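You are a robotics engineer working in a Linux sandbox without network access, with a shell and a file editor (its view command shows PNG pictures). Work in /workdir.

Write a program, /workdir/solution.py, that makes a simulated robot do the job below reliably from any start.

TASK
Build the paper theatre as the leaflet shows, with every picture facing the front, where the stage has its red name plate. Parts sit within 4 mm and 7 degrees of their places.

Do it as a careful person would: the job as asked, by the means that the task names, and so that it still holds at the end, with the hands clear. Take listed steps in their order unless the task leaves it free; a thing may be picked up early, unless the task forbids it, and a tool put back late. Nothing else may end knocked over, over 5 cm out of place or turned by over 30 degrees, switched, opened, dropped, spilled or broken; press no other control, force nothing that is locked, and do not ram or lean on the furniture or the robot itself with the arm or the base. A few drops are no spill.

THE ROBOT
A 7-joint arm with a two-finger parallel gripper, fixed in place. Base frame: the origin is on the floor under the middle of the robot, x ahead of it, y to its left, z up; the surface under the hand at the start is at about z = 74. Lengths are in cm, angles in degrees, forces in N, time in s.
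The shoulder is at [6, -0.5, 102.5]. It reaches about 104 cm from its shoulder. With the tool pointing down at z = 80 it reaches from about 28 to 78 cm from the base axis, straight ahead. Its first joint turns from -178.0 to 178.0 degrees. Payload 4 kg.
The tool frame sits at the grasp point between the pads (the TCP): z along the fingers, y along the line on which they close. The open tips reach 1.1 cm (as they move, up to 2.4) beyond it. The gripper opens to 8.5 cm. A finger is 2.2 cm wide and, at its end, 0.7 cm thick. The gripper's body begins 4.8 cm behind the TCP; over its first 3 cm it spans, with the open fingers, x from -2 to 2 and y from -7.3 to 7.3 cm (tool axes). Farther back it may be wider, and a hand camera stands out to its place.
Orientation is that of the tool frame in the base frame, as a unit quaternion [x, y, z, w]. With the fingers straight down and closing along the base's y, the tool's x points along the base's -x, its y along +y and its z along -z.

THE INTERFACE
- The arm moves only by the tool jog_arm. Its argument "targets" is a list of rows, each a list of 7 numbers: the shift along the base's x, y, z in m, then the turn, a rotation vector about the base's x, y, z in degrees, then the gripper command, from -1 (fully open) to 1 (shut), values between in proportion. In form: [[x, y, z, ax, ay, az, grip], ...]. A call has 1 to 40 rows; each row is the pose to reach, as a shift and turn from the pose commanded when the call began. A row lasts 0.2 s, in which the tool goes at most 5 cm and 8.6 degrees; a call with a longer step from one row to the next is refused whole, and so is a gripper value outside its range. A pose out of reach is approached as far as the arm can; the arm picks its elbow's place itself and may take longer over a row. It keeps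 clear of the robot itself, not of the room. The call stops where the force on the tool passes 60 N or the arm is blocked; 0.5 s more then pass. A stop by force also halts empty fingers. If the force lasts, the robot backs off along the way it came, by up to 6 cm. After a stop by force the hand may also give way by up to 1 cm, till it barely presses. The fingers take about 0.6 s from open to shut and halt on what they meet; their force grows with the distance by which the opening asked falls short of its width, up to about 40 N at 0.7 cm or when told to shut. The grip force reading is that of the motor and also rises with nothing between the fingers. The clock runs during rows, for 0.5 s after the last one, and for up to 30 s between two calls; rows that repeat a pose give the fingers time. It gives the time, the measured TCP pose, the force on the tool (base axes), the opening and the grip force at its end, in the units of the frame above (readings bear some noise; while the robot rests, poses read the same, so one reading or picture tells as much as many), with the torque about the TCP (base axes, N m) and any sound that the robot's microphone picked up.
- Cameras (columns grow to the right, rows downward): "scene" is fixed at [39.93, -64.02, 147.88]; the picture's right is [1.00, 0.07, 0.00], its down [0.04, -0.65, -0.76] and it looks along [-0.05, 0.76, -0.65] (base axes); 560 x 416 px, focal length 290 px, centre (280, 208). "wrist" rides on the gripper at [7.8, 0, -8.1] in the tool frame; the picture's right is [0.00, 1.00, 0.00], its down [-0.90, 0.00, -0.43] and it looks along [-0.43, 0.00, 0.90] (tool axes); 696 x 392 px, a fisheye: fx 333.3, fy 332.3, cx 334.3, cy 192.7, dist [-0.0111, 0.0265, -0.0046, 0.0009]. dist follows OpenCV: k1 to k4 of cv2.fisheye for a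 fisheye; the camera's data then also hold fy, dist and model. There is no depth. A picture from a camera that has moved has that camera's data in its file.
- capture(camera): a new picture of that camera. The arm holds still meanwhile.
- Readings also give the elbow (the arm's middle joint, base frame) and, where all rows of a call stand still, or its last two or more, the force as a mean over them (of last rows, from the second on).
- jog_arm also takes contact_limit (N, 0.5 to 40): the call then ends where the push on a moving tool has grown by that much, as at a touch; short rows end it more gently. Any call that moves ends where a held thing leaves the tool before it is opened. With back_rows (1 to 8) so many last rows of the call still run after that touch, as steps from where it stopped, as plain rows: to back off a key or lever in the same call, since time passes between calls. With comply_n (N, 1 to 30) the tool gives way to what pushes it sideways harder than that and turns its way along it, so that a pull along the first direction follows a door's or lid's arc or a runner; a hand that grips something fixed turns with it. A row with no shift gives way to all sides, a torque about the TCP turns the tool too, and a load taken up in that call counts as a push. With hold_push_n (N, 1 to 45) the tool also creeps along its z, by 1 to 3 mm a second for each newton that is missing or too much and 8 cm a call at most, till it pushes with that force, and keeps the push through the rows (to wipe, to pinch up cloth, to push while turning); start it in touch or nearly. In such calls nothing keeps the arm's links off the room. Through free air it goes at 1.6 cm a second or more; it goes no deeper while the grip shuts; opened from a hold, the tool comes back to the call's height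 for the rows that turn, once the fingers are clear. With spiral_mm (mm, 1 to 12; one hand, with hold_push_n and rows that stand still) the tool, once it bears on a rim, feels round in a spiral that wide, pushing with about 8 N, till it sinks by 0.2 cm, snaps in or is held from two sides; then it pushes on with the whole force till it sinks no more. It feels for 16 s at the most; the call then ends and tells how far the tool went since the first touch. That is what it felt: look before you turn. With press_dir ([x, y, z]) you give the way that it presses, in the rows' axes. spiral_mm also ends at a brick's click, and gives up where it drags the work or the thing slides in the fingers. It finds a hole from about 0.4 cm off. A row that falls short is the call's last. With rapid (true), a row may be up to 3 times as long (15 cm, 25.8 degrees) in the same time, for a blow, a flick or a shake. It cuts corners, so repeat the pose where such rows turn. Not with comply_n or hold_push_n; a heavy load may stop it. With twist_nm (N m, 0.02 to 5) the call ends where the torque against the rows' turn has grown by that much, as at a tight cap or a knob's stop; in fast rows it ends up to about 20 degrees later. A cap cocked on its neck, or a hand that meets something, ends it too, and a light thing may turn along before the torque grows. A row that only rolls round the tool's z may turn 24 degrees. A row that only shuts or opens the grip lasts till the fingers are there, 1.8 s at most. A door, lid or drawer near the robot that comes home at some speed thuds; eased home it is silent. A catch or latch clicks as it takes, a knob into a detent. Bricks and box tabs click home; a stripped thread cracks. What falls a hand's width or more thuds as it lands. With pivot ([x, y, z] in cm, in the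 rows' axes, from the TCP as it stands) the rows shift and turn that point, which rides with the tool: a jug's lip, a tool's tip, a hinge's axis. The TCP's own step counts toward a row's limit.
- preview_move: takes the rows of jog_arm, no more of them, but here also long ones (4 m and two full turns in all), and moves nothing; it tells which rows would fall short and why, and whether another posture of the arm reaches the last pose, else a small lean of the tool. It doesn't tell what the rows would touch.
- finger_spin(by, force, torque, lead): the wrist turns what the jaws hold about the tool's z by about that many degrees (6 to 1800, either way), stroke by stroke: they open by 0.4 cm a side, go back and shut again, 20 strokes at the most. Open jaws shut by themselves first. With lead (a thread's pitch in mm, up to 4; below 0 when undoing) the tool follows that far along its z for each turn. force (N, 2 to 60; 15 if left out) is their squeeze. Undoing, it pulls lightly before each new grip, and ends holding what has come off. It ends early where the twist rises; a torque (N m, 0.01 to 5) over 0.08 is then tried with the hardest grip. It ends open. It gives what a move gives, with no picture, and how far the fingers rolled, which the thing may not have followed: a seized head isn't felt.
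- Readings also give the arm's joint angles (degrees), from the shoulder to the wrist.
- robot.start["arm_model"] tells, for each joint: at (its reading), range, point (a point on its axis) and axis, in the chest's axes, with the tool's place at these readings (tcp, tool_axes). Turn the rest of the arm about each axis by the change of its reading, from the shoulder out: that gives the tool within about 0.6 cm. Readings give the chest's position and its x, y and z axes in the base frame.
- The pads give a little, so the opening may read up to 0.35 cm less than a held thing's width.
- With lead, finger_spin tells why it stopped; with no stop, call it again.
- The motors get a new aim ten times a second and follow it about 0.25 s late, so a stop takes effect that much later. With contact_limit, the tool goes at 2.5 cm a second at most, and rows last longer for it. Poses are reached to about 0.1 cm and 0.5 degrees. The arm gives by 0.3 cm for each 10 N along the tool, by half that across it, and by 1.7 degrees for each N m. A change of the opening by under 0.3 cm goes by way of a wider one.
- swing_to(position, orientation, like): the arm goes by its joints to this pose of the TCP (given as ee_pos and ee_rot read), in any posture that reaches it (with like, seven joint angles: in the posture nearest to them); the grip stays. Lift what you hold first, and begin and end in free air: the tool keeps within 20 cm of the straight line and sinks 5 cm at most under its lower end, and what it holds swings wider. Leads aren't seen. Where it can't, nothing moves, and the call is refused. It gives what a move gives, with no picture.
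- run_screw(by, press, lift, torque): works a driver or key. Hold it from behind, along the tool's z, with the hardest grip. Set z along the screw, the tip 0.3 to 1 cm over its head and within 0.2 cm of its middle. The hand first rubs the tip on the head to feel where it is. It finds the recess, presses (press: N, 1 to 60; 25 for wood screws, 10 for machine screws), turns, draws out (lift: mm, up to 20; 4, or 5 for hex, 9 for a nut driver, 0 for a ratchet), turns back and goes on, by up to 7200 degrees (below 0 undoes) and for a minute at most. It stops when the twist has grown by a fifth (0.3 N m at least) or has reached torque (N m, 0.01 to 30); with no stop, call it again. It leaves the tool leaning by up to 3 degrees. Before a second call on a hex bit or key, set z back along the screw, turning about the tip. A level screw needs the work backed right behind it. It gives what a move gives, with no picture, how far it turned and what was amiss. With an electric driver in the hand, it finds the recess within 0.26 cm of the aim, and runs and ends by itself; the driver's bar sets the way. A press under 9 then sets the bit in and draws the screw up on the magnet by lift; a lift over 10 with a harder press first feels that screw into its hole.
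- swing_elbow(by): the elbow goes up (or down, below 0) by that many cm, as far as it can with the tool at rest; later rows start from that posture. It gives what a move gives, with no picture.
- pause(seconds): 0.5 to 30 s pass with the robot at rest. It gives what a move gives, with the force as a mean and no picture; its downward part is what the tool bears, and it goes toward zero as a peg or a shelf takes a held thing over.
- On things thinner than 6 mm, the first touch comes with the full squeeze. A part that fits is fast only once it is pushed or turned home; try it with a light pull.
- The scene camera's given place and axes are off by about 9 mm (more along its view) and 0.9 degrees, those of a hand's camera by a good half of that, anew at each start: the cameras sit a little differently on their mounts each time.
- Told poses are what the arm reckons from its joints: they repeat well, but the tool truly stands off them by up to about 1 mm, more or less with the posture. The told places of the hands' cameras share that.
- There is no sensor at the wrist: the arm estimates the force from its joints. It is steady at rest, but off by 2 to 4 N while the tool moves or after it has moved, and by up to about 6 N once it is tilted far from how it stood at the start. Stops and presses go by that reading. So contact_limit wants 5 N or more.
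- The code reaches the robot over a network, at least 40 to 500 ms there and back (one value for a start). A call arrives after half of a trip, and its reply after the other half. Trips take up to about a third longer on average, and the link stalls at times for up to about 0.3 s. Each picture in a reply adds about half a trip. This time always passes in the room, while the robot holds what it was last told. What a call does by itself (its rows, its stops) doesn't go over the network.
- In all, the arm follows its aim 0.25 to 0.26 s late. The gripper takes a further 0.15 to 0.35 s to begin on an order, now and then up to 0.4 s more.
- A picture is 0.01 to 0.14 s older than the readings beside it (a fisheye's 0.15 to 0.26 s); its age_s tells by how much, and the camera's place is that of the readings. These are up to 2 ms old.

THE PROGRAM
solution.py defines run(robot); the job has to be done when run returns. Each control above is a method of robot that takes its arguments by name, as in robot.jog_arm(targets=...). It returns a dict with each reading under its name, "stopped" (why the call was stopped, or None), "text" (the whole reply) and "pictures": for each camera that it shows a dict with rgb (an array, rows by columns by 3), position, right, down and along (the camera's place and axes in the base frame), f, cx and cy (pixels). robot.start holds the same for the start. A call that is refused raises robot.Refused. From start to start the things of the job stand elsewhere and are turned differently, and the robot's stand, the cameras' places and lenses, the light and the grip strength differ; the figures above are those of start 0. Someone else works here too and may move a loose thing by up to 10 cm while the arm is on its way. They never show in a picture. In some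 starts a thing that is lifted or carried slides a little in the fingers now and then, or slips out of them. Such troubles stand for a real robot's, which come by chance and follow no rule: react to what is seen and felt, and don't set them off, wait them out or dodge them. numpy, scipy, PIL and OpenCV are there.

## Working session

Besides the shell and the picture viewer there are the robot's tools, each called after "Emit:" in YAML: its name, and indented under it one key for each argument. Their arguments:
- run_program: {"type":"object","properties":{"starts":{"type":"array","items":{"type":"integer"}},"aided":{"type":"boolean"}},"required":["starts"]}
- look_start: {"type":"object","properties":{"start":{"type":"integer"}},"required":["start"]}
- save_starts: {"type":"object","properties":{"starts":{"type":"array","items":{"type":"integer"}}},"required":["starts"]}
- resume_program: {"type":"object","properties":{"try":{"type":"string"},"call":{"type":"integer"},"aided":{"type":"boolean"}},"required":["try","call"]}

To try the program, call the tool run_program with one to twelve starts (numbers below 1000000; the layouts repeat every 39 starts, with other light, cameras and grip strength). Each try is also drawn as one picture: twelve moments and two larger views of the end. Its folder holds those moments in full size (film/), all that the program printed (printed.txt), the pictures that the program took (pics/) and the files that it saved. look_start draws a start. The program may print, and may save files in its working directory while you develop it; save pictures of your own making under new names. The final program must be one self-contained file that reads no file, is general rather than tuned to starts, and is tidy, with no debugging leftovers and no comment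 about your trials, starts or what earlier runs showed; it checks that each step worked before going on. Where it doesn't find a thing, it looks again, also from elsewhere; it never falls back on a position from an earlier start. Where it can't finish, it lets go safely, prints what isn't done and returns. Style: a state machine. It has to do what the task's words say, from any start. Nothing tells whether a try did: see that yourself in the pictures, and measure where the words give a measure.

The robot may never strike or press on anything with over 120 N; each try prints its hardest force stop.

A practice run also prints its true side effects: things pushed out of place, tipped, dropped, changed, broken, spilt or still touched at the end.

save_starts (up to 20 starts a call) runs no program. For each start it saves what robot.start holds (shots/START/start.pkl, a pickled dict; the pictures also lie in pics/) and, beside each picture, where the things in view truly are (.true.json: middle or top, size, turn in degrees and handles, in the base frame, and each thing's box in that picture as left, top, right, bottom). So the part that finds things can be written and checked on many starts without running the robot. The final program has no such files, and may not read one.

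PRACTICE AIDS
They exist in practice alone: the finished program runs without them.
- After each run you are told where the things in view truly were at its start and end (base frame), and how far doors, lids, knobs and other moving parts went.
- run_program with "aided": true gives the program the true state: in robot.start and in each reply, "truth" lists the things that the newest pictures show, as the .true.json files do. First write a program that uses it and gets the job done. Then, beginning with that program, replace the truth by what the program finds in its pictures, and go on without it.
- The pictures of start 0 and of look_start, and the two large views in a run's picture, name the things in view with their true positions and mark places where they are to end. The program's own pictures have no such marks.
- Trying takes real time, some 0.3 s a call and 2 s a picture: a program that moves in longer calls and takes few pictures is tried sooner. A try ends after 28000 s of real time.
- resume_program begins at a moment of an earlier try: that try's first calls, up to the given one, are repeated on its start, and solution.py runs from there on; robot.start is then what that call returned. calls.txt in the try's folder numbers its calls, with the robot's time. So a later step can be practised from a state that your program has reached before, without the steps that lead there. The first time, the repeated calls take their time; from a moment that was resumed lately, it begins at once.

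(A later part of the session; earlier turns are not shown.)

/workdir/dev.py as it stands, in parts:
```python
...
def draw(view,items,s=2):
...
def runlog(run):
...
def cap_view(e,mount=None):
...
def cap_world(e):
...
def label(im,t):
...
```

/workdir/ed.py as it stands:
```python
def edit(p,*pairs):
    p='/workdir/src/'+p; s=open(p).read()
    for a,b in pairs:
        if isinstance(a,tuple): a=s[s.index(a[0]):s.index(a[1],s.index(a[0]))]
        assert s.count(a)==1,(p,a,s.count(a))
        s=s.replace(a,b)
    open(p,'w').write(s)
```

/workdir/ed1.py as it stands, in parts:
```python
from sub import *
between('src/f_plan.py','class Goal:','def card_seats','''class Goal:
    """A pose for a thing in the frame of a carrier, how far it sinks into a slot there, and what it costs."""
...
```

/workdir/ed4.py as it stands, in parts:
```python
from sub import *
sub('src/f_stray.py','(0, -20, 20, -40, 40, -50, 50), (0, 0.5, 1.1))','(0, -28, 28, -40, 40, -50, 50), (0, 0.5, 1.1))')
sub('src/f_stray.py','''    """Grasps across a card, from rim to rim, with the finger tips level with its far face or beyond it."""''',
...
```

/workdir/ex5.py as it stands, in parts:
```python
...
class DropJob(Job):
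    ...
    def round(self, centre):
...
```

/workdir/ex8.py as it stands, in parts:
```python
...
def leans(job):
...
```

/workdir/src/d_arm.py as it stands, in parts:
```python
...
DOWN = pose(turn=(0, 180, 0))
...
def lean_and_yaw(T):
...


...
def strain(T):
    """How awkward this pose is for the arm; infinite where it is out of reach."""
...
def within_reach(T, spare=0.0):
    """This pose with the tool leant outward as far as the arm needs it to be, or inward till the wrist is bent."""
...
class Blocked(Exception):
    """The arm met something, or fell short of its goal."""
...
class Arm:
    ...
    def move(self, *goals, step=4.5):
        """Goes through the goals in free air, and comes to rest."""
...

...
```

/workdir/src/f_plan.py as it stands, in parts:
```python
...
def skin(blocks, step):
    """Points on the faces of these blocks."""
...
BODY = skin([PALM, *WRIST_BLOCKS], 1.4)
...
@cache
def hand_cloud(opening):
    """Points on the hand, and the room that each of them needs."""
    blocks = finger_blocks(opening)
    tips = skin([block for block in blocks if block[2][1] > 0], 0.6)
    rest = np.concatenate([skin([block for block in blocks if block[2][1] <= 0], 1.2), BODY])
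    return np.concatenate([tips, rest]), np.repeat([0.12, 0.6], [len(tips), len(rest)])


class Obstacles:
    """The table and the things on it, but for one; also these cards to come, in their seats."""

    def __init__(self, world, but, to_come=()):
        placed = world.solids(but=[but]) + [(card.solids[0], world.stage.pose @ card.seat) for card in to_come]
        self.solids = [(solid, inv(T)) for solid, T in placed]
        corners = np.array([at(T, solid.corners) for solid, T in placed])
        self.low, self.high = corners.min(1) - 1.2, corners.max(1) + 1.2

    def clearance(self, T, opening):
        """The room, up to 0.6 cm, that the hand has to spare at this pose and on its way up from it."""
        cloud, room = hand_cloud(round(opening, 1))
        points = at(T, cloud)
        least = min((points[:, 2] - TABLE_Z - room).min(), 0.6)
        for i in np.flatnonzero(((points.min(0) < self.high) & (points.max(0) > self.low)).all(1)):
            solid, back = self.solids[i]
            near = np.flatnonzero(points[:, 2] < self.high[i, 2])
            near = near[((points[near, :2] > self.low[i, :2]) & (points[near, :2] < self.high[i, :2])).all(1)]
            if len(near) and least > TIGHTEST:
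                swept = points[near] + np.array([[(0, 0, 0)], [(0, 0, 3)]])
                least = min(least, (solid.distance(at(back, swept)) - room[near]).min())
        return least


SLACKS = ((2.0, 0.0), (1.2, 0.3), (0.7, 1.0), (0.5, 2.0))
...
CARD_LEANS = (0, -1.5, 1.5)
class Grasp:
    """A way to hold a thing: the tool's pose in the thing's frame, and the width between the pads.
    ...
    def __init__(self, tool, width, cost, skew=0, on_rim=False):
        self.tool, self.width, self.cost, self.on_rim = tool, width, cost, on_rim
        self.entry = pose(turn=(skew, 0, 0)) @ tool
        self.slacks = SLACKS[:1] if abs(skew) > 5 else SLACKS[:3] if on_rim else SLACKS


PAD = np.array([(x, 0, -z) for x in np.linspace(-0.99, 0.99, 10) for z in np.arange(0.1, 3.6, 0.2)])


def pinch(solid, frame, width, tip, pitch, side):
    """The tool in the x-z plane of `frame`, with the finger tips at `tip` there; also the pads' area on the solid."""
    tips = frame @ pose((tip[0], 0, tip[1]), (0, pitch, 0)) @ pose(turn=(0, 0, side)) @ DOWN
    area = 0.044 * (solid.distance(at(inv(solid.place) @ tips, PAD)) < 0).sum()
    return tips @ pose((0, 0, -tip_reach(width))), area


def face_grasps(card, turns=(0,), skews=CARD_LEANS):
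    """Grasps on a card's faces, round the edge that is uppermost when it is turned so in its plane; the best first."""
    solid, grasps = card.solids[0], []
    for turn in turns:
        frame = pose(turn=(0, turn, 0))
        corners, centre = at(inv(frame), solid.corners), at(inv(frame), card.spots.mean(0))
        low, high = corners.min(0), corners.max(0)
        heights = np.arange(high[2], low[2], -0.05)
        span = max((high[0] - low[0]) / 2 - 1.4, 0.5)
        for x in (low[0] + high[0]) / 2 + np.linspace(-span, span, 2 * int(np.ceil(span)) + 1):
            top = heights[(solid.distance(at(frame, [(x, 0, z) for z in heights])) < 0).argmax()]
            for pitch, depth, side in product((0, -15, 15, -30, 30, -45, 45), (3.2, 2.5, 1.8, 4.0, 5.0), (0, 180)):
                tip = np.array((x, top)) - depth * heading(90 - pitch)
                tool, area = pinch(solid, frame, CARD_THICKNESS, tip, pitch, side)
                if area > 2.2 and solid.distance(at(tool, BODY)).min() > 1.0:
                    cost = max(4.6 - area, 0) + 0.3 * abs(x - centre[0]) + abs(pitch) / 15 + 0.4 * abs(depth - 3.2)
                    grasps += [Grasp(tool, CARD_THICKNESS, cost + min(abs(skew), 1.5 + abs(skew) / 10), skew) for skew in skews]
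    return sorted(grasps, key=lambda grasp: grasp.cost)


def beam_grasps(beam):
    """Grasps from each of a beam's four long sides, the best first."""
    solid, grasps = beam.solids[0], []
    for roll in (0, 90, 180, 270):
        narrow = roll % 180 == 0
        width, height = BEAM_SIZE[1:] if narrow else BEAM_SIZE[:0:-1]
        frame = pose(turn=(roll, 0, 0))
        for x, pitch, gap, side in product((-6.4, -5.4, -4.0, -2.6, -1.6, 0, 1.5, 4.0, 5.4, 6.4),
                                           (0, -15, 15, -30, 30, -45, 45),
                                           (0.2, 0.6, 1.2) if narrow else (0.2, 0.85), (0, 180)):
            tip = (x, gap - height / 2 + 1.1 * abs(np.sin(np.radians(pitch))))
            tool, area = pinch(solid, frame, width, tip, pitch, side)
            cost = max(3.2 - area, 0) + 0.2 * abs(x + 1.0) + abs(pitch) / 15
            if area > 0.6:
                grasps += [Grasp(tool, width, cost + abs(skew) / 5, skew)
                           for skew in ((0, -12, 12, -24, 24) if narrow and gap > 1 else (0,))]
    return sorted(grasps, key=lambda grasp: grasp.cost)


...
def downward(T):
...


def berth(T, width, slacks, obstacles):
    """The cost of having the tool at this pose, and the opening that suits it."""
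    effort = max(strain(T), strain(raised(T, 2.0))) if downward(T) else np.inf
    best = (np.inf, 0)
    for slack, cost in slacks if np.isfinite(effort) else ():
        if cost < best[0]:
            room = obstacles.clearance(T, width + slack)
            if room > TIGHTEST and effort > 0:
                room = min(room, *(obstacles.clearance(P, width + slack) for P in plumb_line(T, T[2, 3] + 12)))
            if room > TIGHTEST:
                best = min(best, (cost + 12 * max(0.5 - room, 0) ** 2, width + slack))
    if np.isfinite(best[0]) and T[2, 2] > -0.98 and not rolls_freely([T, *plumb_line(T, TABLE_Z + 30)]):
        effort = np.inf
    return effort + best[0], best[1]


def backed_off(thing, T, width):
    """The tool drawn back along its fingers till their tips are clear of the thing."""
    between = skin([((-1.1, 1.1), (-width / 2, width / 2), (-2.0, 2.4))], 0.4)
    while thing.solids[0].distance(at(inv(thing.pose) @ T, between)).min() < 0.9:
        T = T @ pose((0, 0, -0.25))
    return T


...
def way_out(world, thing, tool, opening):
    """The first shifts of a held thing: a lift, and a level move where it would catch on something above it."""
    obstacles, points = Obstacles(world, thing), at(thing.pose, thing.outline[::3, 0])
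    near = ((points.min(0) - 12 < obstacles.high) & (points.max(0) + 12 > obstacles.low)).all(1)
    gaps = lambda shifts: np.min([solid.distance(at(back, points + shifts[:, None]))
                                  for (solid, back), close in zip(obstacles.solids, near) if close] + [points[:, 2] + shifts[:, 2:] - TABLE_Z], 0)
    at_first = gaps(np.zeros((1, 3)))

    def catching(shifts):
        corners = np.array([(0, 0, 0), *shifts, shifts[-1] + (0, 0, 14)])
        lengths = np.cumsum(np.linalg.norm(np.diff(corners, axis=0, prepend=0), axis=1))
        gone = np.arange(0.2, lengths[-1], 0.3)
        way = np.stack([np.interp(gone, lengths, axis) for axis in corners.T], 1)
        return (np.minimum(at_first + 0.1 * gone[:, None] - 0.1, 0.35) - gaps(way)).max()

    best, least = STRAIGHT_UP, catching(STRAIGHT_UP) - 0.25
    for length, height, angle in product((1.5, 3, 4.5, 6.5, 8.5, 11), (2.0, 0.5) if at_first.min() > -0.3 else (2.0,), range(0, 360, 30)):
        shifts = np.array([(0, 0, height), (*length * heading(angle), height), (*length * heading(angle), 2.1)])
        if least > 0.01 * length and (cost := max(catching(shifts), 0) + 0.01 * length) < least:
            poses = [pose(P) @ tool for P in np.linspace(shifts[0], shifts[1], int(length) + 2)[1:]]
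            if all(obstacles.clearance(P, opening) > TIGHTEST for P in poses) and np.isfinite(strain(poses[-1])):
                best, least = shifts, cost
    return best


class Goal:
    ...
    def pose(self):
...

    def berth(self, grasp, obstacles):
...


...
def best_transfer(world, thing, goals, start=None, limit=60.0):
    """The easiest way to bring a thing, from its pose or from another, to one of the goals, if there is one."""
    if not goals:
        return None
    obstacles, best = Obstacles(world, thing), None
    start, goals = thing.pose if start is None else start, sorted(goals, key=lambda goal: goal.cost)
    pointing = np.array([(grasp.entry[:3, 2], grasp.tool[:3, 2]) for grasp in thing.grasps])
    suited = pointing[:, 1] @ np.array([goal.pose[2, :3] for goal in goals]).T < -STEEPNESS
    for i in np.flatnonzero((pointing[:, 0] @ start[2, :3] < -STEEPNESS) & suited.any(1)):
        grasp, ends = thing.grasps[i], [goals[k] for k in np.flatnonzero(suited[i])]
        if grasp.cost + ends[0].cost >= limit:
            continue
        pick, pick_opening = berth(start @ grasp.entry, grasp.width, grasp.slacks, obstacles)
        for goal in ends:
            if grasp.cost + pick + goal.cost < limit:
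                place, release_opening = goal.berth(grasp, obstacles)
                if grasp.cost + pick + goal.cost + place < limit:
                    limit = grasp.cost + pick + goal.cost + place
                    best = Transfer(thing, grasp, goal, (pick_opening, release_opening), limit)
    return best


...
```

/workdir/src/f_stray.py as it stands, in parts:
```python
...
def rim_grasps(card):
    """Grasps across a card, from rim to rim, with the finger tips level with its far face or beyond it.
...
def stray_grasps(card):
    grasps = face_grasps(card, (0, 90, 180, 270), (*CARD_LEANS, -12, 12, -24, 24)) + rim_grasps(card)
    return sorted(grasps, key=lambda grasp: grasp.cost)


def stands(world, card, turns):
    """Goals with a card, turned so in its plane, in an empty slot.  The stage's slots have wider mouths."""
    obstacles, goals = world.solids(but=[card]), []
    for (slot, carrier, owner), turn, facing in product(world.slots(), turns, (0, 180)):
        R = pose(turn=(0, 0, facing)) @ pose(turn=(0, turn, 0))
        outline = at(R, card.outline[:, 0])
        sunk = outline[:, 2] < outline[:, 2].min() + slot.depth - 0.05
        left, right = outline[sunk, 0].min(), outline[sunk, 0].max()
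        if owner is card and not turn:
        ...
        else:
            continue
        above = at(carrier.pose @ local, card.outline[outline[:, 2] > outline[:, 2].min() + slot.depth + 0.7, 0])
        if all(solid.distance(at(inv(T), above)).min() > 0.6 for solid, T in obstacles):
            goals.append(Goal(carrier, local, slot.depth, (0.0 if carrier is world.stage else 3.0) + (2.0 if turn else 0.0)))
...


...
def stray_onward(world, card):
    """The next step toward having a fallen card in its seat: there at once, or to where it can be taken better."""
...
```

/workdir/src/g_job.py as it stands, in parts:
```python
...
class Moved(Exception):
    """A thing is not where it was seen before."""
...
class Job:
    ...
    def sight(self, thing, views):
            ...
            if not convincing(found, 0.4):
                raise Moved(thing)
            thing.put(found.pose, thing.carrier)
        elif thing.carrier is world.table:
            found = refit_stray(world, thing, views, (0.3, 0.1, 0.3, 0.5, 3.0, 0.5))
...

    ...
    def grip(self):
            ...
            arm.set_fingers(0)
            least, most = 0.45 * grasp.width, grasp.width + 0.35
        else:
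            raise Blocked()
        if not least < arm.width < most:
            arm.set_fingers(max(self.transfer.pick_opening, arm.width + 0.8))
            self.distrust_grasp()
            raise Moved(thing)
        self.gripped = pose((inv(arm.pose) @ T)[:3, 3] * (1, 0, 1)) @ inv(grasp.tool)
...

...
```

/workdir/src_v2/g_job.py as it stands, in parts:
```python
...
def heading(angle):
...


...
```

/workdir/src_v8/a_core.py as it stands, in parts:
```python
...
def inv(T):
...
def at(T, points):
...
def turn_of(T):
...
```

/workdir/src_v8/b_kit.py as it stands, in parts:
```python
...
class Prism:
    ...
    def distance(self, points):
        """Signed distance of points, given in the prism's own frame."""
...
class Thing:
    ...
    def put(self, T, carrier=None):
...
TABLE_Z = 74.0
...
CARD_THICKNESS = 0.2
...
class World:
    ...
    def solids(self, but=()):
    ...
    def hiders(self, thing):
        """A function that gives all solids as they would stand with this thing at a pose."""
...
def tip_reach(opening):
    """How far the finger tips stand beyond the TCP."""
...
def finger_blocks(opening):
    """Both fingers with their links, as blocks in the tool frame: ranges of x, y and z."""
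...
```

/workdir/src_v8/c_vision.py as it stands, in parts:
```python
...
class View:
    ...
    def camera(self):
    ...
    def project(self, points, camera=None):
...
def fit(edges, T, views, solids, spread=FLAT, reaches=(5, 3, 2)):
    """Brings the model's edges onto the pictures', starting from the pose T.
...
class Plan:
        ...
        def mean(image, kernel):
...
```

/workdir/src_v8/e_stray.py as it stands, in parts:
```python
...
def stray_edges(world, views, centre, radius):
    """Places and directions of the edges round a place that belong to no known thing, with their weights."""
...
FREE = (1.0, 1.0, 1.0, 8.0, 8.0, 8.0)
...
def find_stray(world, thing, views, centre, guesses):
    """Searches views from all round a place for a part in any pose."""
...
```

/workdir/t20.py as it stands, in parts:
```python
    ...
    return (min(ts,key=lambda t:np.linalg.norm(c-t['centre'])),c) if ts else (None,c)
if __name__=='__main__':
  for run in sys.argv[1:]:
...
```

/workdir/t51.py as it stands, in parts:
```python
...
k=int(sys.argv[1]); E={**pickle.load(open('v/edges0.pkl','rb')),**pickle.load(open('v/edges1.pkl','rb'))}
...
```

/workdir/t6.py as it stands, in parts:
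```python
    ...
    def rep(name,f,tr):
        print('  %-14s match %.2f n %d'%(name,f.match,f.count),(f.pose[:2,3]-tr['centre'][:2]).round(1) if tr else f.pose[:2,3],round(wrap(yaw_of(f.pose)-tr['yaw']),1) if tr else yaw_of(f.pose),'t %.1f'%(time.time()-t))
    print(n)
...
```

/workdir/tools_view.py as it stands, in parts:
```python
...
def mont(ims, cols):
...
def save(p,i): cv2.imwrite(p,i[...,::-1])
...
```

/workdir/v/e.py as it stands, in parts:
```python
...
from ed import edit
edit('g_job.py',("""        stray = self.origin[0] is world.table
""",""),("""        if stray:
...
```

View /workdir/v/a.png

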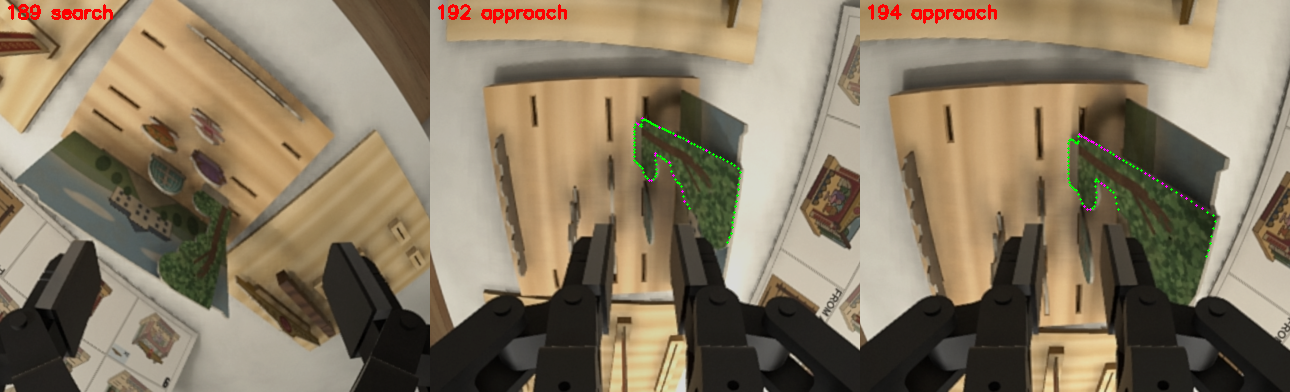

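```bash
cd /workdir && export OMP_NUM_THREADS=1 OPENBLAS_NUM_THREADS=1; cat > t64.py <<'E'
# chosen captures of a run with the belief outline of a thing and the truth list of it
from t20 import *
run,name=sys.argv[1:3]; L,C=runlog(run); ims=[]
for n in map(int,sys.argv[3:]):
    e=[e for e in L if e['n']>=n and e['call']=='capture'][0]
    W=cap_world(e); th=W.by[name]; v=cap_view(e)
    im=draw(v,[(th.outline,th.pose,W.hiders(th)(th.pose))] if th.pose is not None else [],1); ims.append(label(im[:,130:560],'%d %s'%(e['n'],e['tag'])))
    print(e['n'],e['state']['ee_pos'],[(t['centre'],t['tilt'],t['yaw']) for t in e['truth'] or [] if name.split()[-1] in t['name']])
save('v/a.png',mont(ims,3))
E
timeout 100 python3 t64.py 037_start183 "right tree" 236 240 279 281 303 310 314 318 330
```

```text
236 [54.29, -15.67, 97.84] [([61.5, 5.9, 81.4], 1, -89.0), ([58.8, -20.1, 80.7], 17, -92.0)]
240 [62.8, -18.85, 97.98] [([61.5, 5.9, 81.4], 1, -89.0), ([58.8, -20.1, 80.7], 17, -92.0)]
279 [60.69, -20.76, 93.26] [([61.5, 5.9, 81.4], 1, -89.0), ([58.8, -20.1, 80.7], 17, -92.0)]
281 [61.69, -20.77, 89.77] [([61.5, 5.9, 81.4], 1, -89.0), ([58.8, -20.1, 80.7], 17, -92.0)]
303 [60.78, -19.6, 90.06] [([61.5, 5.9, 81.4], 1, -89.0), ([58.5, -20.1, 80.8], 13, -90.0)]
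310 [55.29, -16.12, 97.96] [([61.5, 5.9, 81.4], 1, -89.0), ([58.6, -20.0, 80.9], 6, -90.0)]
314 [63.81, -19.28, 97.88] [([61.5, 5.9, 81.4], 1, -89.0), ([58.6, -20.0, 80.9], 6, -90.0)]
318 [56.87, -25.01, 97.95] [([61.5, 5.9, 81.4], 1, -89.0), ([58.6, -20.0, 80.9], 6, -90.0)]
331 [70.3, -21.23, 97.96] [([61.5, 5.9, 81.4], 1, -89.0), ([58.6, -20.0, 80.9], 6, -90.0)]
```

View /workdir/v/a.png

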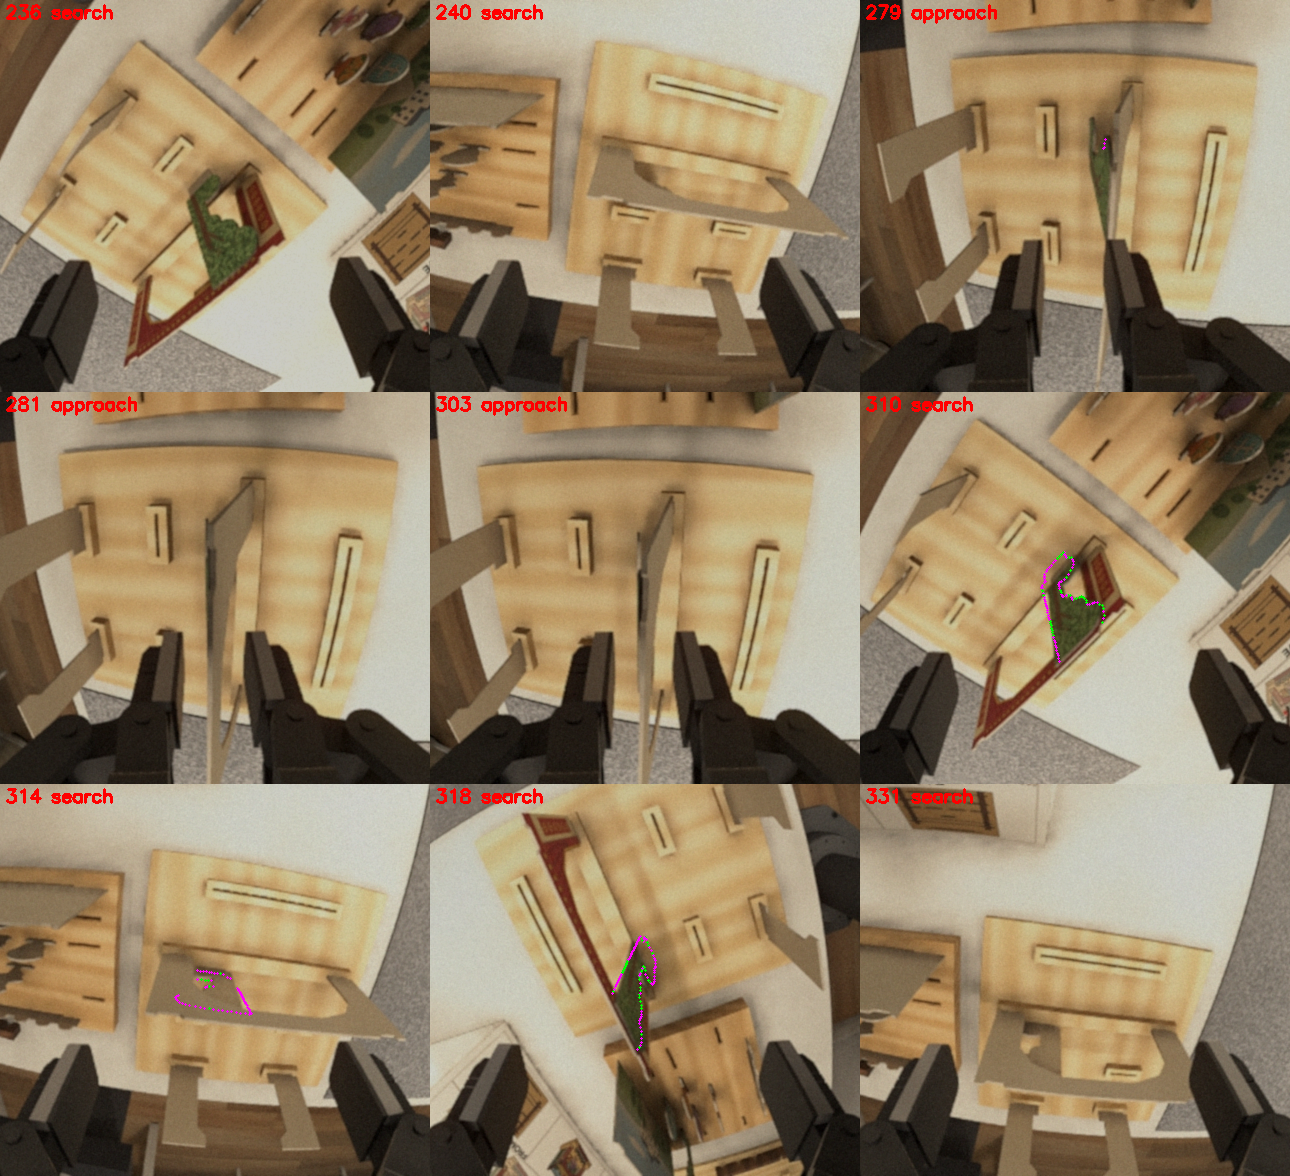

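```bash
cd /workdir && export OMP_NUM_THREADS=1 OPENBLAS_NUM_THREADS=1; python3 - <<'E'
from t20 import *
ims=[]
for run,name,ns in (('037_start187','backdrop',(157,161,165)),('037_start184','left column',(347,351,355)),('037_start185','left tree',(187,191,195))):
    L,C=runlog(run)
    for n in ns:
        e=[e for e in L if e['n']>=n and e['call']=='capture'][0]; v=cap_view(e)
        ims.append(label(draw(v,[],1)[:,130:560],'%s %d'%(run[-3:],e['n'])))
    print(run,[(t['centre'],t['tilt'],t['yaw']) for t in e['truth'] if name.split()[-1] in t['name']])
save('v/a.png',mont(ims,3))
E
timeout 100 python3 t63.py 037_start187 backdrop 154 330
```

```text
037_start187 [([63.9, -0.9, 76.2], 74, -61.0)]
037_start184 [([50.7, 17.6, 74.7], 90, -45.0), ([58.3, -0.6, 81.0], 0, -45.0)]
037_start185 [([58.9, 8.8, 82.5], 18, -89.0), ([47.9, -26.2, 81.0], 0, -91.0)]
 154:carry 155:search 244:approa
    247 belief [63.9 -0.9 76.1] tilt 74 table | true ([63.9, -0.9, 76.2], 74, -61.0) False stage 9
 250:grip(w2.24)(w0.00)(w2.20) 253:search 267:approa
    270 belief [63.9 -0.9 76.2] tilt 74 table | true ([63.9, -0.9, 76.2], 74, -61.0) False stage 9
 273:grip(w2.16)(w0.00)(w2.20) 276:search 290:approa
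    293 belief [63.9 -0.9 76.1] tilt 74 table | true ([63.9, -0.9, 76.2], 74, -61.0) False stage 10
 296:grip(w2.20)(w0.00)(w2.20) 299:search 313:approa
    316 belief [63.9 -0.9 76.2] tilt 74 table | true ([63.9, -0.9, 76.2], 74, -61.0) False stage 11
 319:grip(w2.24)(w0.00)(w2.20) 322:search
```

View /workdir/v/a.png

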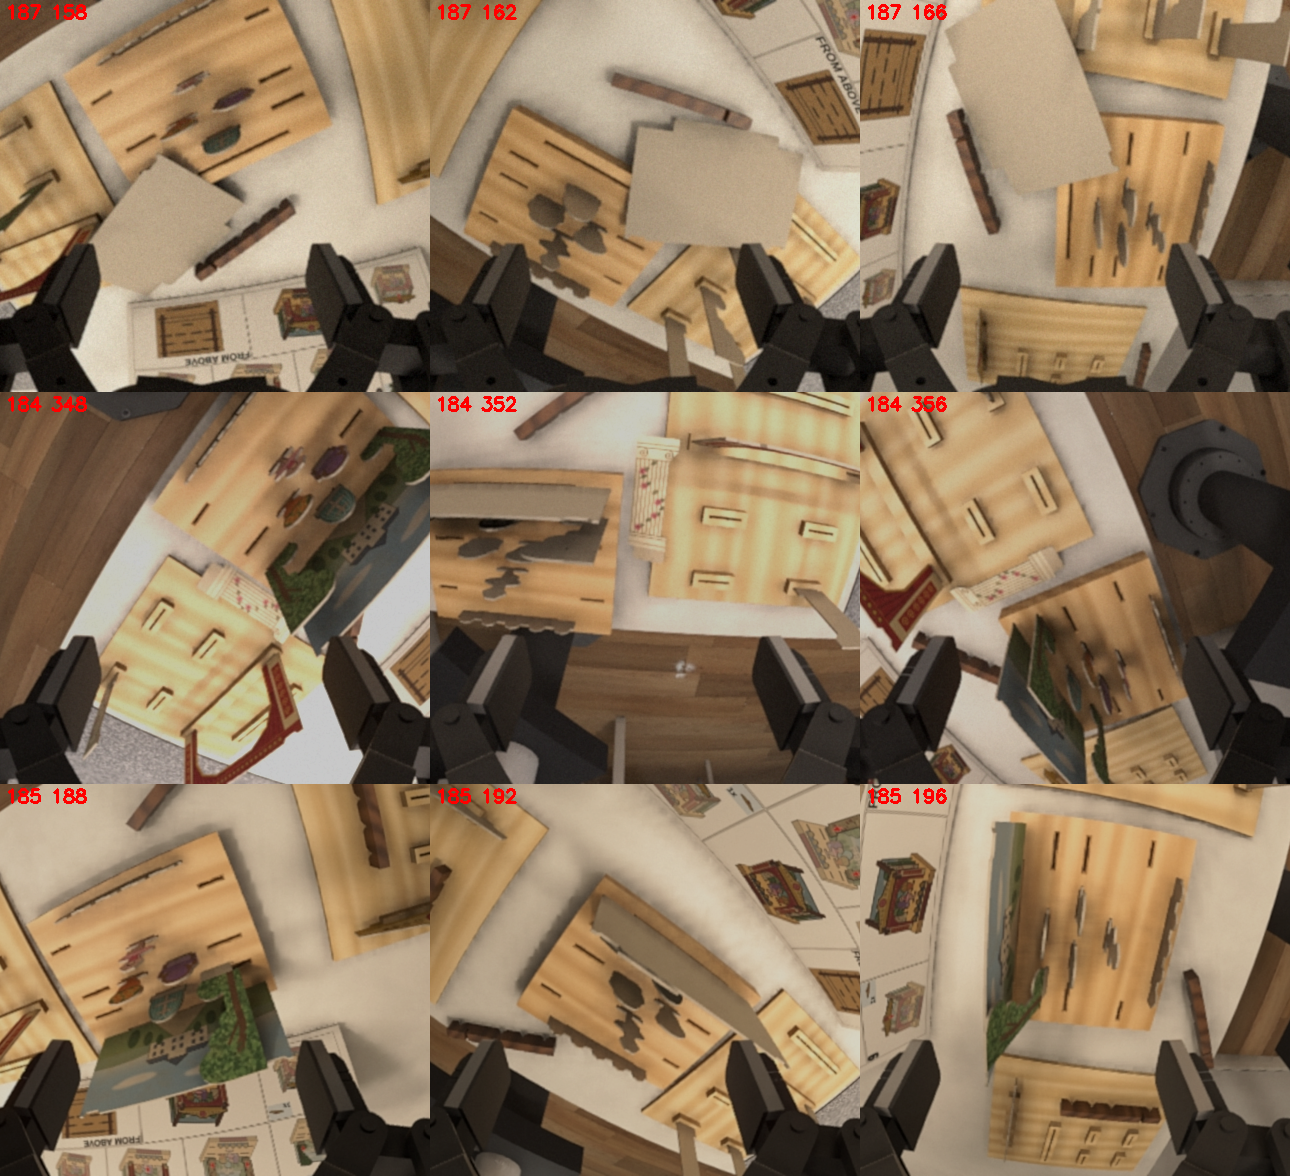

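```bash
cd /workdir && python3 - <<'E'
from ed import edit
edit('f_plan.py',
(('@cache\ndef hand_cloud(opening):','class Obstacles:'),'''@cache
def hand_cloud(opening, slack=0.0):
    """Points on the hand and where its pads pass as they take up the slack, and the room that each point needs."""
    blocks = finger_blocks(opening)
    swept = [(x, side * (opening / 2 - y), tip_reach(opening) - z)
             for x, side, y, z in product((-1, 0, 1), (-1, 1), np.arange(0.3, slack / 2, 0.3), (0.1, 1.2, 2.4))]
    tips = np.concatenate([skin([block for block in blocks if block[2][1] > 0], 0.6), np.reshape(swept, (-1, 3))])
    rest = np.concatenate([skin([block for block in blocks if block[2][1] <= 0], 1.2), BODY])
    return np.concatenate([tips, rest]), np.repeat([0.12, 0.6], [len(tips), len(rest)])


'''),
('''    def clearance(self, T, opening):
        """The room, up to 0.6 cm, that the hand has to spare at this pose and on its way up from it."""
        cloud, room = hand_cloud(round(opening, 1))
''','''    def gaps(self, points):
        """How far each of these points is from the nearest obstacle, up to 1.2 cm."""
        gaps, flat_points = np.minimum(points[..., 2] - TABLE_Z, 1.2), points.reshape(-1, 3)
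        for i in np.flatnonzero(((flat_points.min(0) < self.high) & (flat_points.max(0) > self.low)).all(1)):
            solid, back = self.solids[i]
            gaps = np.minimum(gaps, solid.distance(at(back, points)))
        return gaps

    def clearance(self, T, width, slack=0.0):
        """The room, up to 0.6 cm, that the hand has to spare at this pose and on its way up from it."""
        cloud, room = hand_cloud(round(width + slack, 1), round(slack, 1))
'''),
('''        self.slacks = SLACKS[:1] if abs(skew) > 5 else SLACKS[:3] if on_rim else SLACKS
''','''        self.slacks = SLACKS[:1] if abs(skew) > 5 else SLACKS[:3] if on_rim else SLACKS
        self.arc = []


class Scoop(Grasp):
    """A grasp on the free edge of a card that lies or leans.  The fingers come in at a slant to its faces.
    On their arc they tip the card about its far edge, till it is flat between the pads."""

    def __init__(self, card, tool, cost, slant, bite):
        super().__init__(tool, CARD_THICKNESS, cost)
        tips, far = tip_reach(CARD_THICKNESS), ((card.outline[:, 0] - tool[:3, 3]) @ tool[:3, 2]).max()
        self.entry, *self.arc = (tool @ pose((0, 0, far), (slant - left, 0, 0)) @ pose((0, 0, tips - bite / 2 - far), (left, 0, 0))
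                                 @ pose((0, 0, bite / 2 * heading(left)[0] - tips)) for left in (slant, slant / 2, 0))
        spread = bite * abs(heading(slant)[1])
        self.slacks = ((spread + 1.0, 0.0), (spread + 0.6, 1.0))
'''),
(('def pinch(solid, frame','def beam_grasps'),'''def pinch(solid, frame, width, tip, pitch, side):
    """The tool in the x-z plane of `frame`, with the finger tips at `tip` there.
    Also the pads' area on the solid, and how far the solid reaches in between them."""
    tips = frame @ pose((tip[0], 0, tip[1]), (0, pitch, 0)) @ pose(turn=(0, 0, side)) @ DOWN
    covered = PAD[solid.distance(at(inv(solid.place) @ tips, PAD)) < 0]
    return tips @ pose((0, 0, -tip_reach(width))), 0.044 * len(covered), 0.1 - covered[:, 2].min(initial=0)


def face_grasps(card, turns=(0,), depths=(3.2, 2.5, 1.8, 4.0, 5.0), slants=()):
    """Grasps on a card's faces, round the edge that is uppermost when it is turned so in its plane; the best first."""
    solid, grasps = card.solids[0], []
    for turn in turns:
        frame = pose(turn=(0, turn, 0))
        corners, centre = at(inv(frame), solid.corners), at(inv(frame), card.spots.mean(0))
        low, high = corners.min(0), corners.max(0)
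        heights = np.arange(high[2], low[2], -0.05)
        span = max((high[0] - low[0]) / 2 - 1.4, 0.5)
        for x in (low[0] + high[0]) / 2 + np.linspace(-span, span, 2 * int(np.ceil(span)) + 1):
            top = heights[(solid.distance(at(frame, [(x, 0, z) for z in heights])) < 0).argmax()]
            for pitch, depth, side in product((0, -15, 15, -30, 30, -45, 45), depths, (0, 180)):
                tip = np.array((x, top)) - depth * heading(90 - pitch)
                tool, area, bite = pinch(solid, frame, CARD_THICKNESS, tip, pitch, side)
                if area > 2.2 and solid.distance(at(tool, BODY)).min() > 1.0:
                    cost = max(4.6 - area, 0) + 0.3 * abs(x - centre[0]) + abs(pitch) / 15 + 0.4 * abs(depth - 3.2)
                    grasps += [Grasp(tool, CARD_THICKNESS, cost + abs(lean), lean) for lean in CARD_LEANS]
                    grasps += [Scoop(card, tool, cost + 1.5 + abs(slant) / 8, slant, bite) for slant in slants if bite < 2.8]
    return sorted(grasps, key=lambda grasp: grasp.cost)


'''),
('tool, area = pinch(solid, frame, width, tip, pitch, side)','tool, area, _ = pinch(solid, frame, width, tip, pitch, side)'),
('room = obstacles.clearance(T, width + slack)','room = obstacles.clearance(T, width, slack)'),
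(('    obstacles, points = Obstacles(world, thing), at(thing.pose','    def catching'),'''    obstacles, points = Obstacles(world, thing), at(thing.pose, thing.outline[::3, 0])
    at_first = obstacles.gaps(points)

'''),
('- gaps(way)).max()','- obstacles.gaps(points + way[:, None])).max()'),
('''def backed_off(''','''def pick_berth(thing, T, grasp, obstacles):
    """The cost of taking a thing from this pose with this grasp, and the opening that suits it."""
    cost, opening = berth(T @ grasp.entry, grasp.width, grasp.slacks, obstacles)
    if grasp.arc and np.isfinite(cost):
        end = T @ grasp.arc[-1]
        free = obstacles.gaps(at(end @ inv(grasp.tool), thing.outline[::2, 0])) > np.minimum(obstacles.gaps(at(T, thing.outline[::2, 0])) - 0.2, 0.1)
        cost += berth(end, grasp.width, SLACKS[-1:], obstacles)[0] - SLACKS[-1][1] if free.all() else np.inf
    return cost, opening


def backed_off('''),
('pick, pick_opening = berth(start @ grasp.entry, grasp.width, grasp.slacks, obstacles)','pick, pick_opening = pick_berth(thing, start, grasp, obstacles)'))
edit('f_stray.py',
('''    grasps = face_grasps(card, (0, 90, 180, 270), (*CARD_LEANS, -12, 12, -24, 24)) + rim_grasps(card)
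    return sorted(grasps, key=lambda grasp: grasp.cost)''','''    grasps = face_grasps(card, (0, 90, 180, 270), (3.2, 2.5, 1.8, 1.3, 4.0, 5.0), (-12, 12, -24, 24, -35, 35, -45, 45))
    return sorted(grasps + rim_grasps(card), key=lambda grasp: grasp.cost)'''),
('''    obstacles, goals = world.solids(but=[card]), []''','''    obstacles, goals = Obstacles(world, card), []'''),
('''        if all(solid.distance(at(inv(T), above)).min() > 0.6 for solid, T in obstacles):''','''        if obstacles.gaps(above).min() > 0.6:'''))
edit('g_job.py',
('''            least, most = 0.45 * grasp.width, grasp.width + 0.35
        else:
            raise Blocked()
''','''            least, most = 0.45 * grasp.width, grasp.width + 0.35
        else:
            raise Blocked()
        self.gripped = pose((inv(arm.pose) @ T)[:3, 3] * (1, 0, 1)) @ inv(grasp.tool)
        if grasp.arc and arm.width > least:
            arm.move(*(within_reach(thing.pose @ P) for P in grasp.arc), step=0.6)
'''),
('''            raise Moved(thing)
        self.gripped = pose((inv(arm.pose) @ T)[:3, 3] * (1, 0, 1)) @ inv(grasp.tool)
''','''            raise Moved(thing)
'''))
E
cat > t65.py <<'E'
# plans for strays at logged moments: run:call:name
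from t20 import *
import time
for spec in sys.argv[1:]:
    run,n,name=spec.split(':'); L,C=runlog(run); e=[e for e in L if e['n']>=int(n) and e['call']=='capture'][0]
    W=cap_world(e); th=W.by[name]
    for c in W.cards: c.grasps=None
    t=time.time(); stray_grasps(th); t1=time.time(); tr=stray_onward(W,th)
    g=tr and tr.grasp
    print(spec,len(th.grasps),'%.0fs %.0fs'%(t1-t,time.time()-t1),tr and (type(g).__name__,'rim'*g.on_rim,'slant %.0f'%np.linalg.norm(turn_of(inv(g.tool)@g.entry)),g.tool[:3,3].round(1),g.tool[:3,2].round(2),'lean',lean_and_yaw(th.pose@g.entry)[0].round(),tr.goal.carrier.name,tr.goal.final,round(tr.cost,1),round(tr.pick_opening,1)),flush=True)
E
export OMP_NUM_THREADS=1 OPENBLAS_NUM_THREADS=1; grep -n "def cap_world" -A12 dev.py; timeout 560 python3 t65.py "037_start186:192:left tree" "037_start183:279:right tree" "037_start187:247:backdrop"
```

```text
75:def cap_world(e):
76-    W=World(); arm=Rec(); arm.pose=cap_view(e).tool; arm.name='arm'; by={t.name:t for t in W.things}; by['arm']=arm; by['table']=W.table
77-    for t in W.things:
78-        t.local,c=e['belief'][t.name]; t.carrier=by[c] if c else None
79-    W.by=by
80-    return W
81-def label(im,t):
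82-    im=im.copy(); cv2.putText(im,t,(5,18),0,.6,(255,0,0),2); return im
037_start186:192:left tree 14781 6s 3s ('Scoop', '', 'slant 12', array([ 1.5,  0. , 12.3]), array([ 0.,  0., -1.]), 'lean', array([-7., -0.]), 'stage', True, np.float64(8.8), np.float64(1.7))
037_start183:279:right tree 14743 4s 2s ('Grasp', '', 'slant 0', array([ 0.2,  0. , 11.6]), array([ 0.,  0., -1.]), 'lean', array([-17.,   0.]), 'stage', True, np.float64(5.2), 2.2)
037_start187:247:backdrop 24603 7s 28s None
```

```bash
cd /workdir && python3 - <<'E'
from ed import edit
edit('f_plan.py',
(('@cache\ndef hand_cloud(opening','class Obstacles:'),'''@cache
def hand_cloud(opening, slack=0.0):
    """Points on the hand, and the room that each needs.  Those inside the pads, and where the pads
    pass as they take up the slack, keep a thin card from going unnoticed between the others."""
    blocks = finger_blocks(opening)
    pads = [block for block in blocks if block[2][1] > 0]
    cores = [((x[0] + 0.35, x[1] - 0.35), (y[0] + 0.35 - slack / 2, y[1] - 0.349), (z[0] + 0.35, z[1] - 0.35)) for x, y, z in pads[:2]]
    inner = skin(cores, 0.6)
    parts = skin(pads, 0.6), inner, inner * (1, -1, 1), skin([block for block in blocks if block not in pads], 1.2), BODY
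    return np.concatenate(parts), np.repeat([0.12, 0.42, 0.42, 0.6, 0.6], [len(part) for part in parts])


'''))
E
export OMP_NUM_THREADS=1 OPENBLAS_NUM_THREADS=1; python3 -c "
from dev import *
print(len(hand_cloud(2.2,2.0)[0]), len(BODY))"; cat >> t65.py <<'E'
E
(timeout 560 python3 t65.py "037_start186:192:left tree" "037_start183:279:right tree" > v/k0.txt &) ; cat > t66.py <<'E'
# why there is no plan: feasible picks by kind, and their onward options
from t20 import *
run,n,name=sys.argv[1].split(':'); L,C=runlog(run); e=[e for e in L if e['n']>=int(n) and e['call']=='capture'][0]
W=cap_world(e); th=W.by[name]
if len(sys.argv)>2:
    V=[cap_view(x) for x in L if x['call']=='capture' and int(sys.argv[2])<=x['n']][:6]; th.put(None)
    f=find_stray(W,th,V,np.mean([v.camera[:2,3] for v in V],0),[]); print('found',f.match); th.put(f.pose,W.table)
print(th.pose.round(2)); th.grasps=stray_grasps(th); O=Obstacles(W,th); st=Counter(); ok=[]
for g in th.grasps:
    T=th.pose@g.entry; kind='rim' if g.on_rim else 'scoop%.0f'%np.linalg.norm(turn_of(inv(g.tool)@g.entry)) if g.arc else 'face'
    if not downward(T): st[kind,'flat']+=1
    elif not np.isfinite(strain(T)): st[kind,'strain']+=1
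    elif not np.isfinite(berth(T,g.width,g.slacks,O)[0]): st[kind,'room']+=1
    else:
        c=pick_berth(th,th.pose,g,O)[0]; st[kind,'ok' if np.isfinite(c) else 'arc']+=1
        if np.isfinite(c): ok.append((round(c+g.cost,1),kind,g.tool[:3,3].round(1).tolist(),g.tool[:3,2].round(1).tolist(),lean_and_yaw(T)[0].round().tolist()))
print(sorted(st.items()))
for o in sorted(ok)[:8]: print(o)
E
timeout 560 python3 t66.py "037_start187:247:backdrop"; timeout 300 python3 t66.py "037_start184:346:left column" 346; cat v/k0.txt
```

```text
1888 892
[[ 0.48  0.26 -0.84 69.21]
 [-0.87  0.08 -0.48  2.15]
 [-0.06  0.96  0.27 74.41]
 [ 0.    0.    0.    1.  ]]
[(('face', 'flat'), 12579), (('scoop12', 'flat'), 3006), (('scoop24', 'flat'), 2610), (('scoop24', 'room'), 112), (('scoop24', 'strain'), 284), (('scoop35', 'flat'), 2347), (('scoop35', 'room'), 380), (('scoop35', 'strain'), 279), (('scoop45', 'arc'), 7), (('scoop45', 'flat'), 2067), (('scoop45', 'room'), 643), (('scoop45', 'strain'), 289)]
found 0.5117308584252354
[[ 0.71 -0.   -0.7  54.  ]
 [ 0.7  -0.    0.71  2.72]
 [-0.   -1.    0.   74.1 ]
 [ 0.    0.    0.    1.  ]]
[(('face', 'flat'), 6099), (('rim', 'flat'), 1062), (('rim', 'room'), 949), (('rim', 'strain'), 75), (('scoop12', 'flat'), 1452), (('scoop24', 'flat'), 1452), (('scoop35', 'flat'), 1452), (('scoop45', 'flat'), 726), (('scoop45', 'room'), 524), (('scoop45', 'strain'), 202)]
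037_start186:192:left tree 14781 5s 8s ('Grasp', 'rim', 'slant 0', array([-0.8, -2.3,  7.9]), array([-0.  ,  0.64, -0.77]), 'lean', array([21.,  2.]), 'figure board', False, np.float64(15.4), np.float64(5.0))
037_start183:279:right tree 14743 5s 10s ('Grasp', 'rim', 'slant 0', array([ 0.7, -2.3,  7.9]), array([-0.  ,  0.64, -0.77]), 'lean', array([23., -1.]), 'figure board', False, np.float64(16.1), np.float64(5.0))
```

```bash
cd /workdir && export OMP_NUM_THREADS=1 OPENBLAS_NUM_THREADS=1; cat t51.py | head -50; cat > t67.py <<'E'
# the stray finder on one ring, with the best candidates listed and drawn: run:first call:name[:count of views]
from t20 import *
import dev,time
def ring(spec):
    run,n,name,*k=spec.split(':'); L,C=runlog(run); E=[x for x in L if x['call']=='capture' and int(n)<=x['n']][:int(k[0]) if k else 6]
    W=cap_world(E[-1]); th=W.by[name]; th.put(None); V=[cap_view(x) for x in E]
    truth=[t for x in E for t in x['truth'] or [] if name.split()[-1] in t['name']]
    return W,th,V,np.mean([v.camera[:2,3] for v in V],0),truth
if __name__=='__main__':
  ims=[]
  for spec in sys.argv[1:]:
    W,th,V,c,truth=ring(spec); log=[]; w0=dev.witnessed
    def spy(world,thing,T,*a):
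        w=w0(world,thing,T,*a); log.append((w,T)); return w
    dev.witnessed=spy; t=time.time(); f=find_stray(W,th,V,c,[]); dev.witnessed=w0
    print(spec,'centre',c.round(),'%.0fs'%(time.time()-t),'match %.2f'%f.match,{(tuple(t['centre']),t['tilt']) for t in truth})
    rows=[]
    for w,T in log:
        m=fit(th.outline,T,V,W.hiders(th),FREE,(2,)); rows.append((round(m.match*w,2),round(m.match,2),round(w,2),m.count,at(T,th.solids[0].corners).mean(0).round(1).tolist(),round(np.degrees(np.arccos(T[2,2]))),T))
    rows.sort(key=lambda r:-r[0])
    for r in rows[:4]: print('   ',*r[:-1])
    P,D,Wt=stray_edges(W,V,c,22.0)
    for v in V[0:6:2]:
        im=draw(v,[(th.outline,rows[0][-1],W.hiders(th)(rows[0][-1]))] if rows else [],1)
        for u in v.project(P)[::2]: cv2.circle(im,tuple(int(x) for x in u),0,(0,0,255),-1)
        ims.append(im[:,130:560])
  save('v/a.png',mont(ims,3))
E
timeout 560 python3 t67.py "037_start184:346:left column" "037_start185:186:left tree" "037_start187:156:backdrop"
```

```text
from rings import *
import dev
k=int(sys.argv[1]); E={**pickle.load(open('v/edges0.pkl','rb')),**pickle.load(open('v/edges1.pkl','rb'))}
G=find_stray.__globals__; real=stray_edges
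def show(tag,th,f,ts,place):
    if f.pose is None: print(tag,'none'); return
    c=at(f.pose,(th.solids[0].low+th.solids[0].high)/2); err=min([np.linalg.norm(c-t['centre']) for t in ts]+[99]); off=min([np.linalg.norm(place-t['centre'][:2]) for t in ts]+[99])
    print(tag,'off%.0f m%.2f e%.1f'%(off,f.match,err),'BAD' if (err>0.6)==(f.match>=0.5) and (off<18 or f.match>=.5) else '',flush=True)
for run,name,R in list(all_rings(['028_*','029_*','034_*']))[k::2]:
    W,V,th,place=ring_scene(R,name); G['stray_edges']=lambda *a:E[run,R[0]['n']]
    show('%s %d %s'%(run[9:],R[0]['n'],name[:6]),th,find_stray(W,th,V,place,[]),truths(R,name),place)
G['stray_edges']=real
sys.argv=['','017_*']
import t26
for i in range(k,len(t26.CS),2):
    run,name,caps,t=t26.CS[i]; W,V,th,centre=t26.scene(i); th.put(None)
    show('%s %d %s'%(run[9:],i,name[:6]),th,find_stray(W,th,V,centre,[]),[t] if t else [],centre)
037_start184:346:left column centre [45. 14.] 29s match 0.51 {((50.7, 17.6, 74.7), 90), ((58.3, -0.6, 81.0), 0)}
    0.22 0.81 0.27 169 [49.5, 7.0, 74.1] 90
    0.2 0.79 0.25 166 [49.5, 7.0, 74.1] 90
    0.19 0.46 0.41 592 [58.2, 14.6, 74.9] 90
    0.17 0.36 0.46 612 [38.6, 18.5, 76.7] 90
037_start185:186:left tree centre [56.  8.] 27s match 0.50 {((58.9, 8.8, 82.5), 18), ((47.9, -26.2, 81.0), 0)}
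    0.2 0.7 0.29 468 [59.0, 8.8, 82.5] 18
    0.2 0.69 0.29 468 [59.0, 8.8, 82.5] 18
    0.11 0.3 0.36 644 [47.1, 9.0, 76.7] 90
    0.11 0.3 0.36 644 [47.1, 9.0, 76.7] 90
037_start187:156:backdrop centre [59.  7.] 40s match 0.24 {((63.9, -0.9, 76.2), 74)}
    0.05 0.3 0.16 1249 [60.6, 3.0, 76.2] 91
    0.04 0.5 0.07 409 [41.3, 5.6, 79.8] 151
    0.04 0.5 0.07 409 [41.3, 5.6, 79.8] 151
    0.03 0.21 0.13 1251 [52.5, 10.7, 76.6] 92
```

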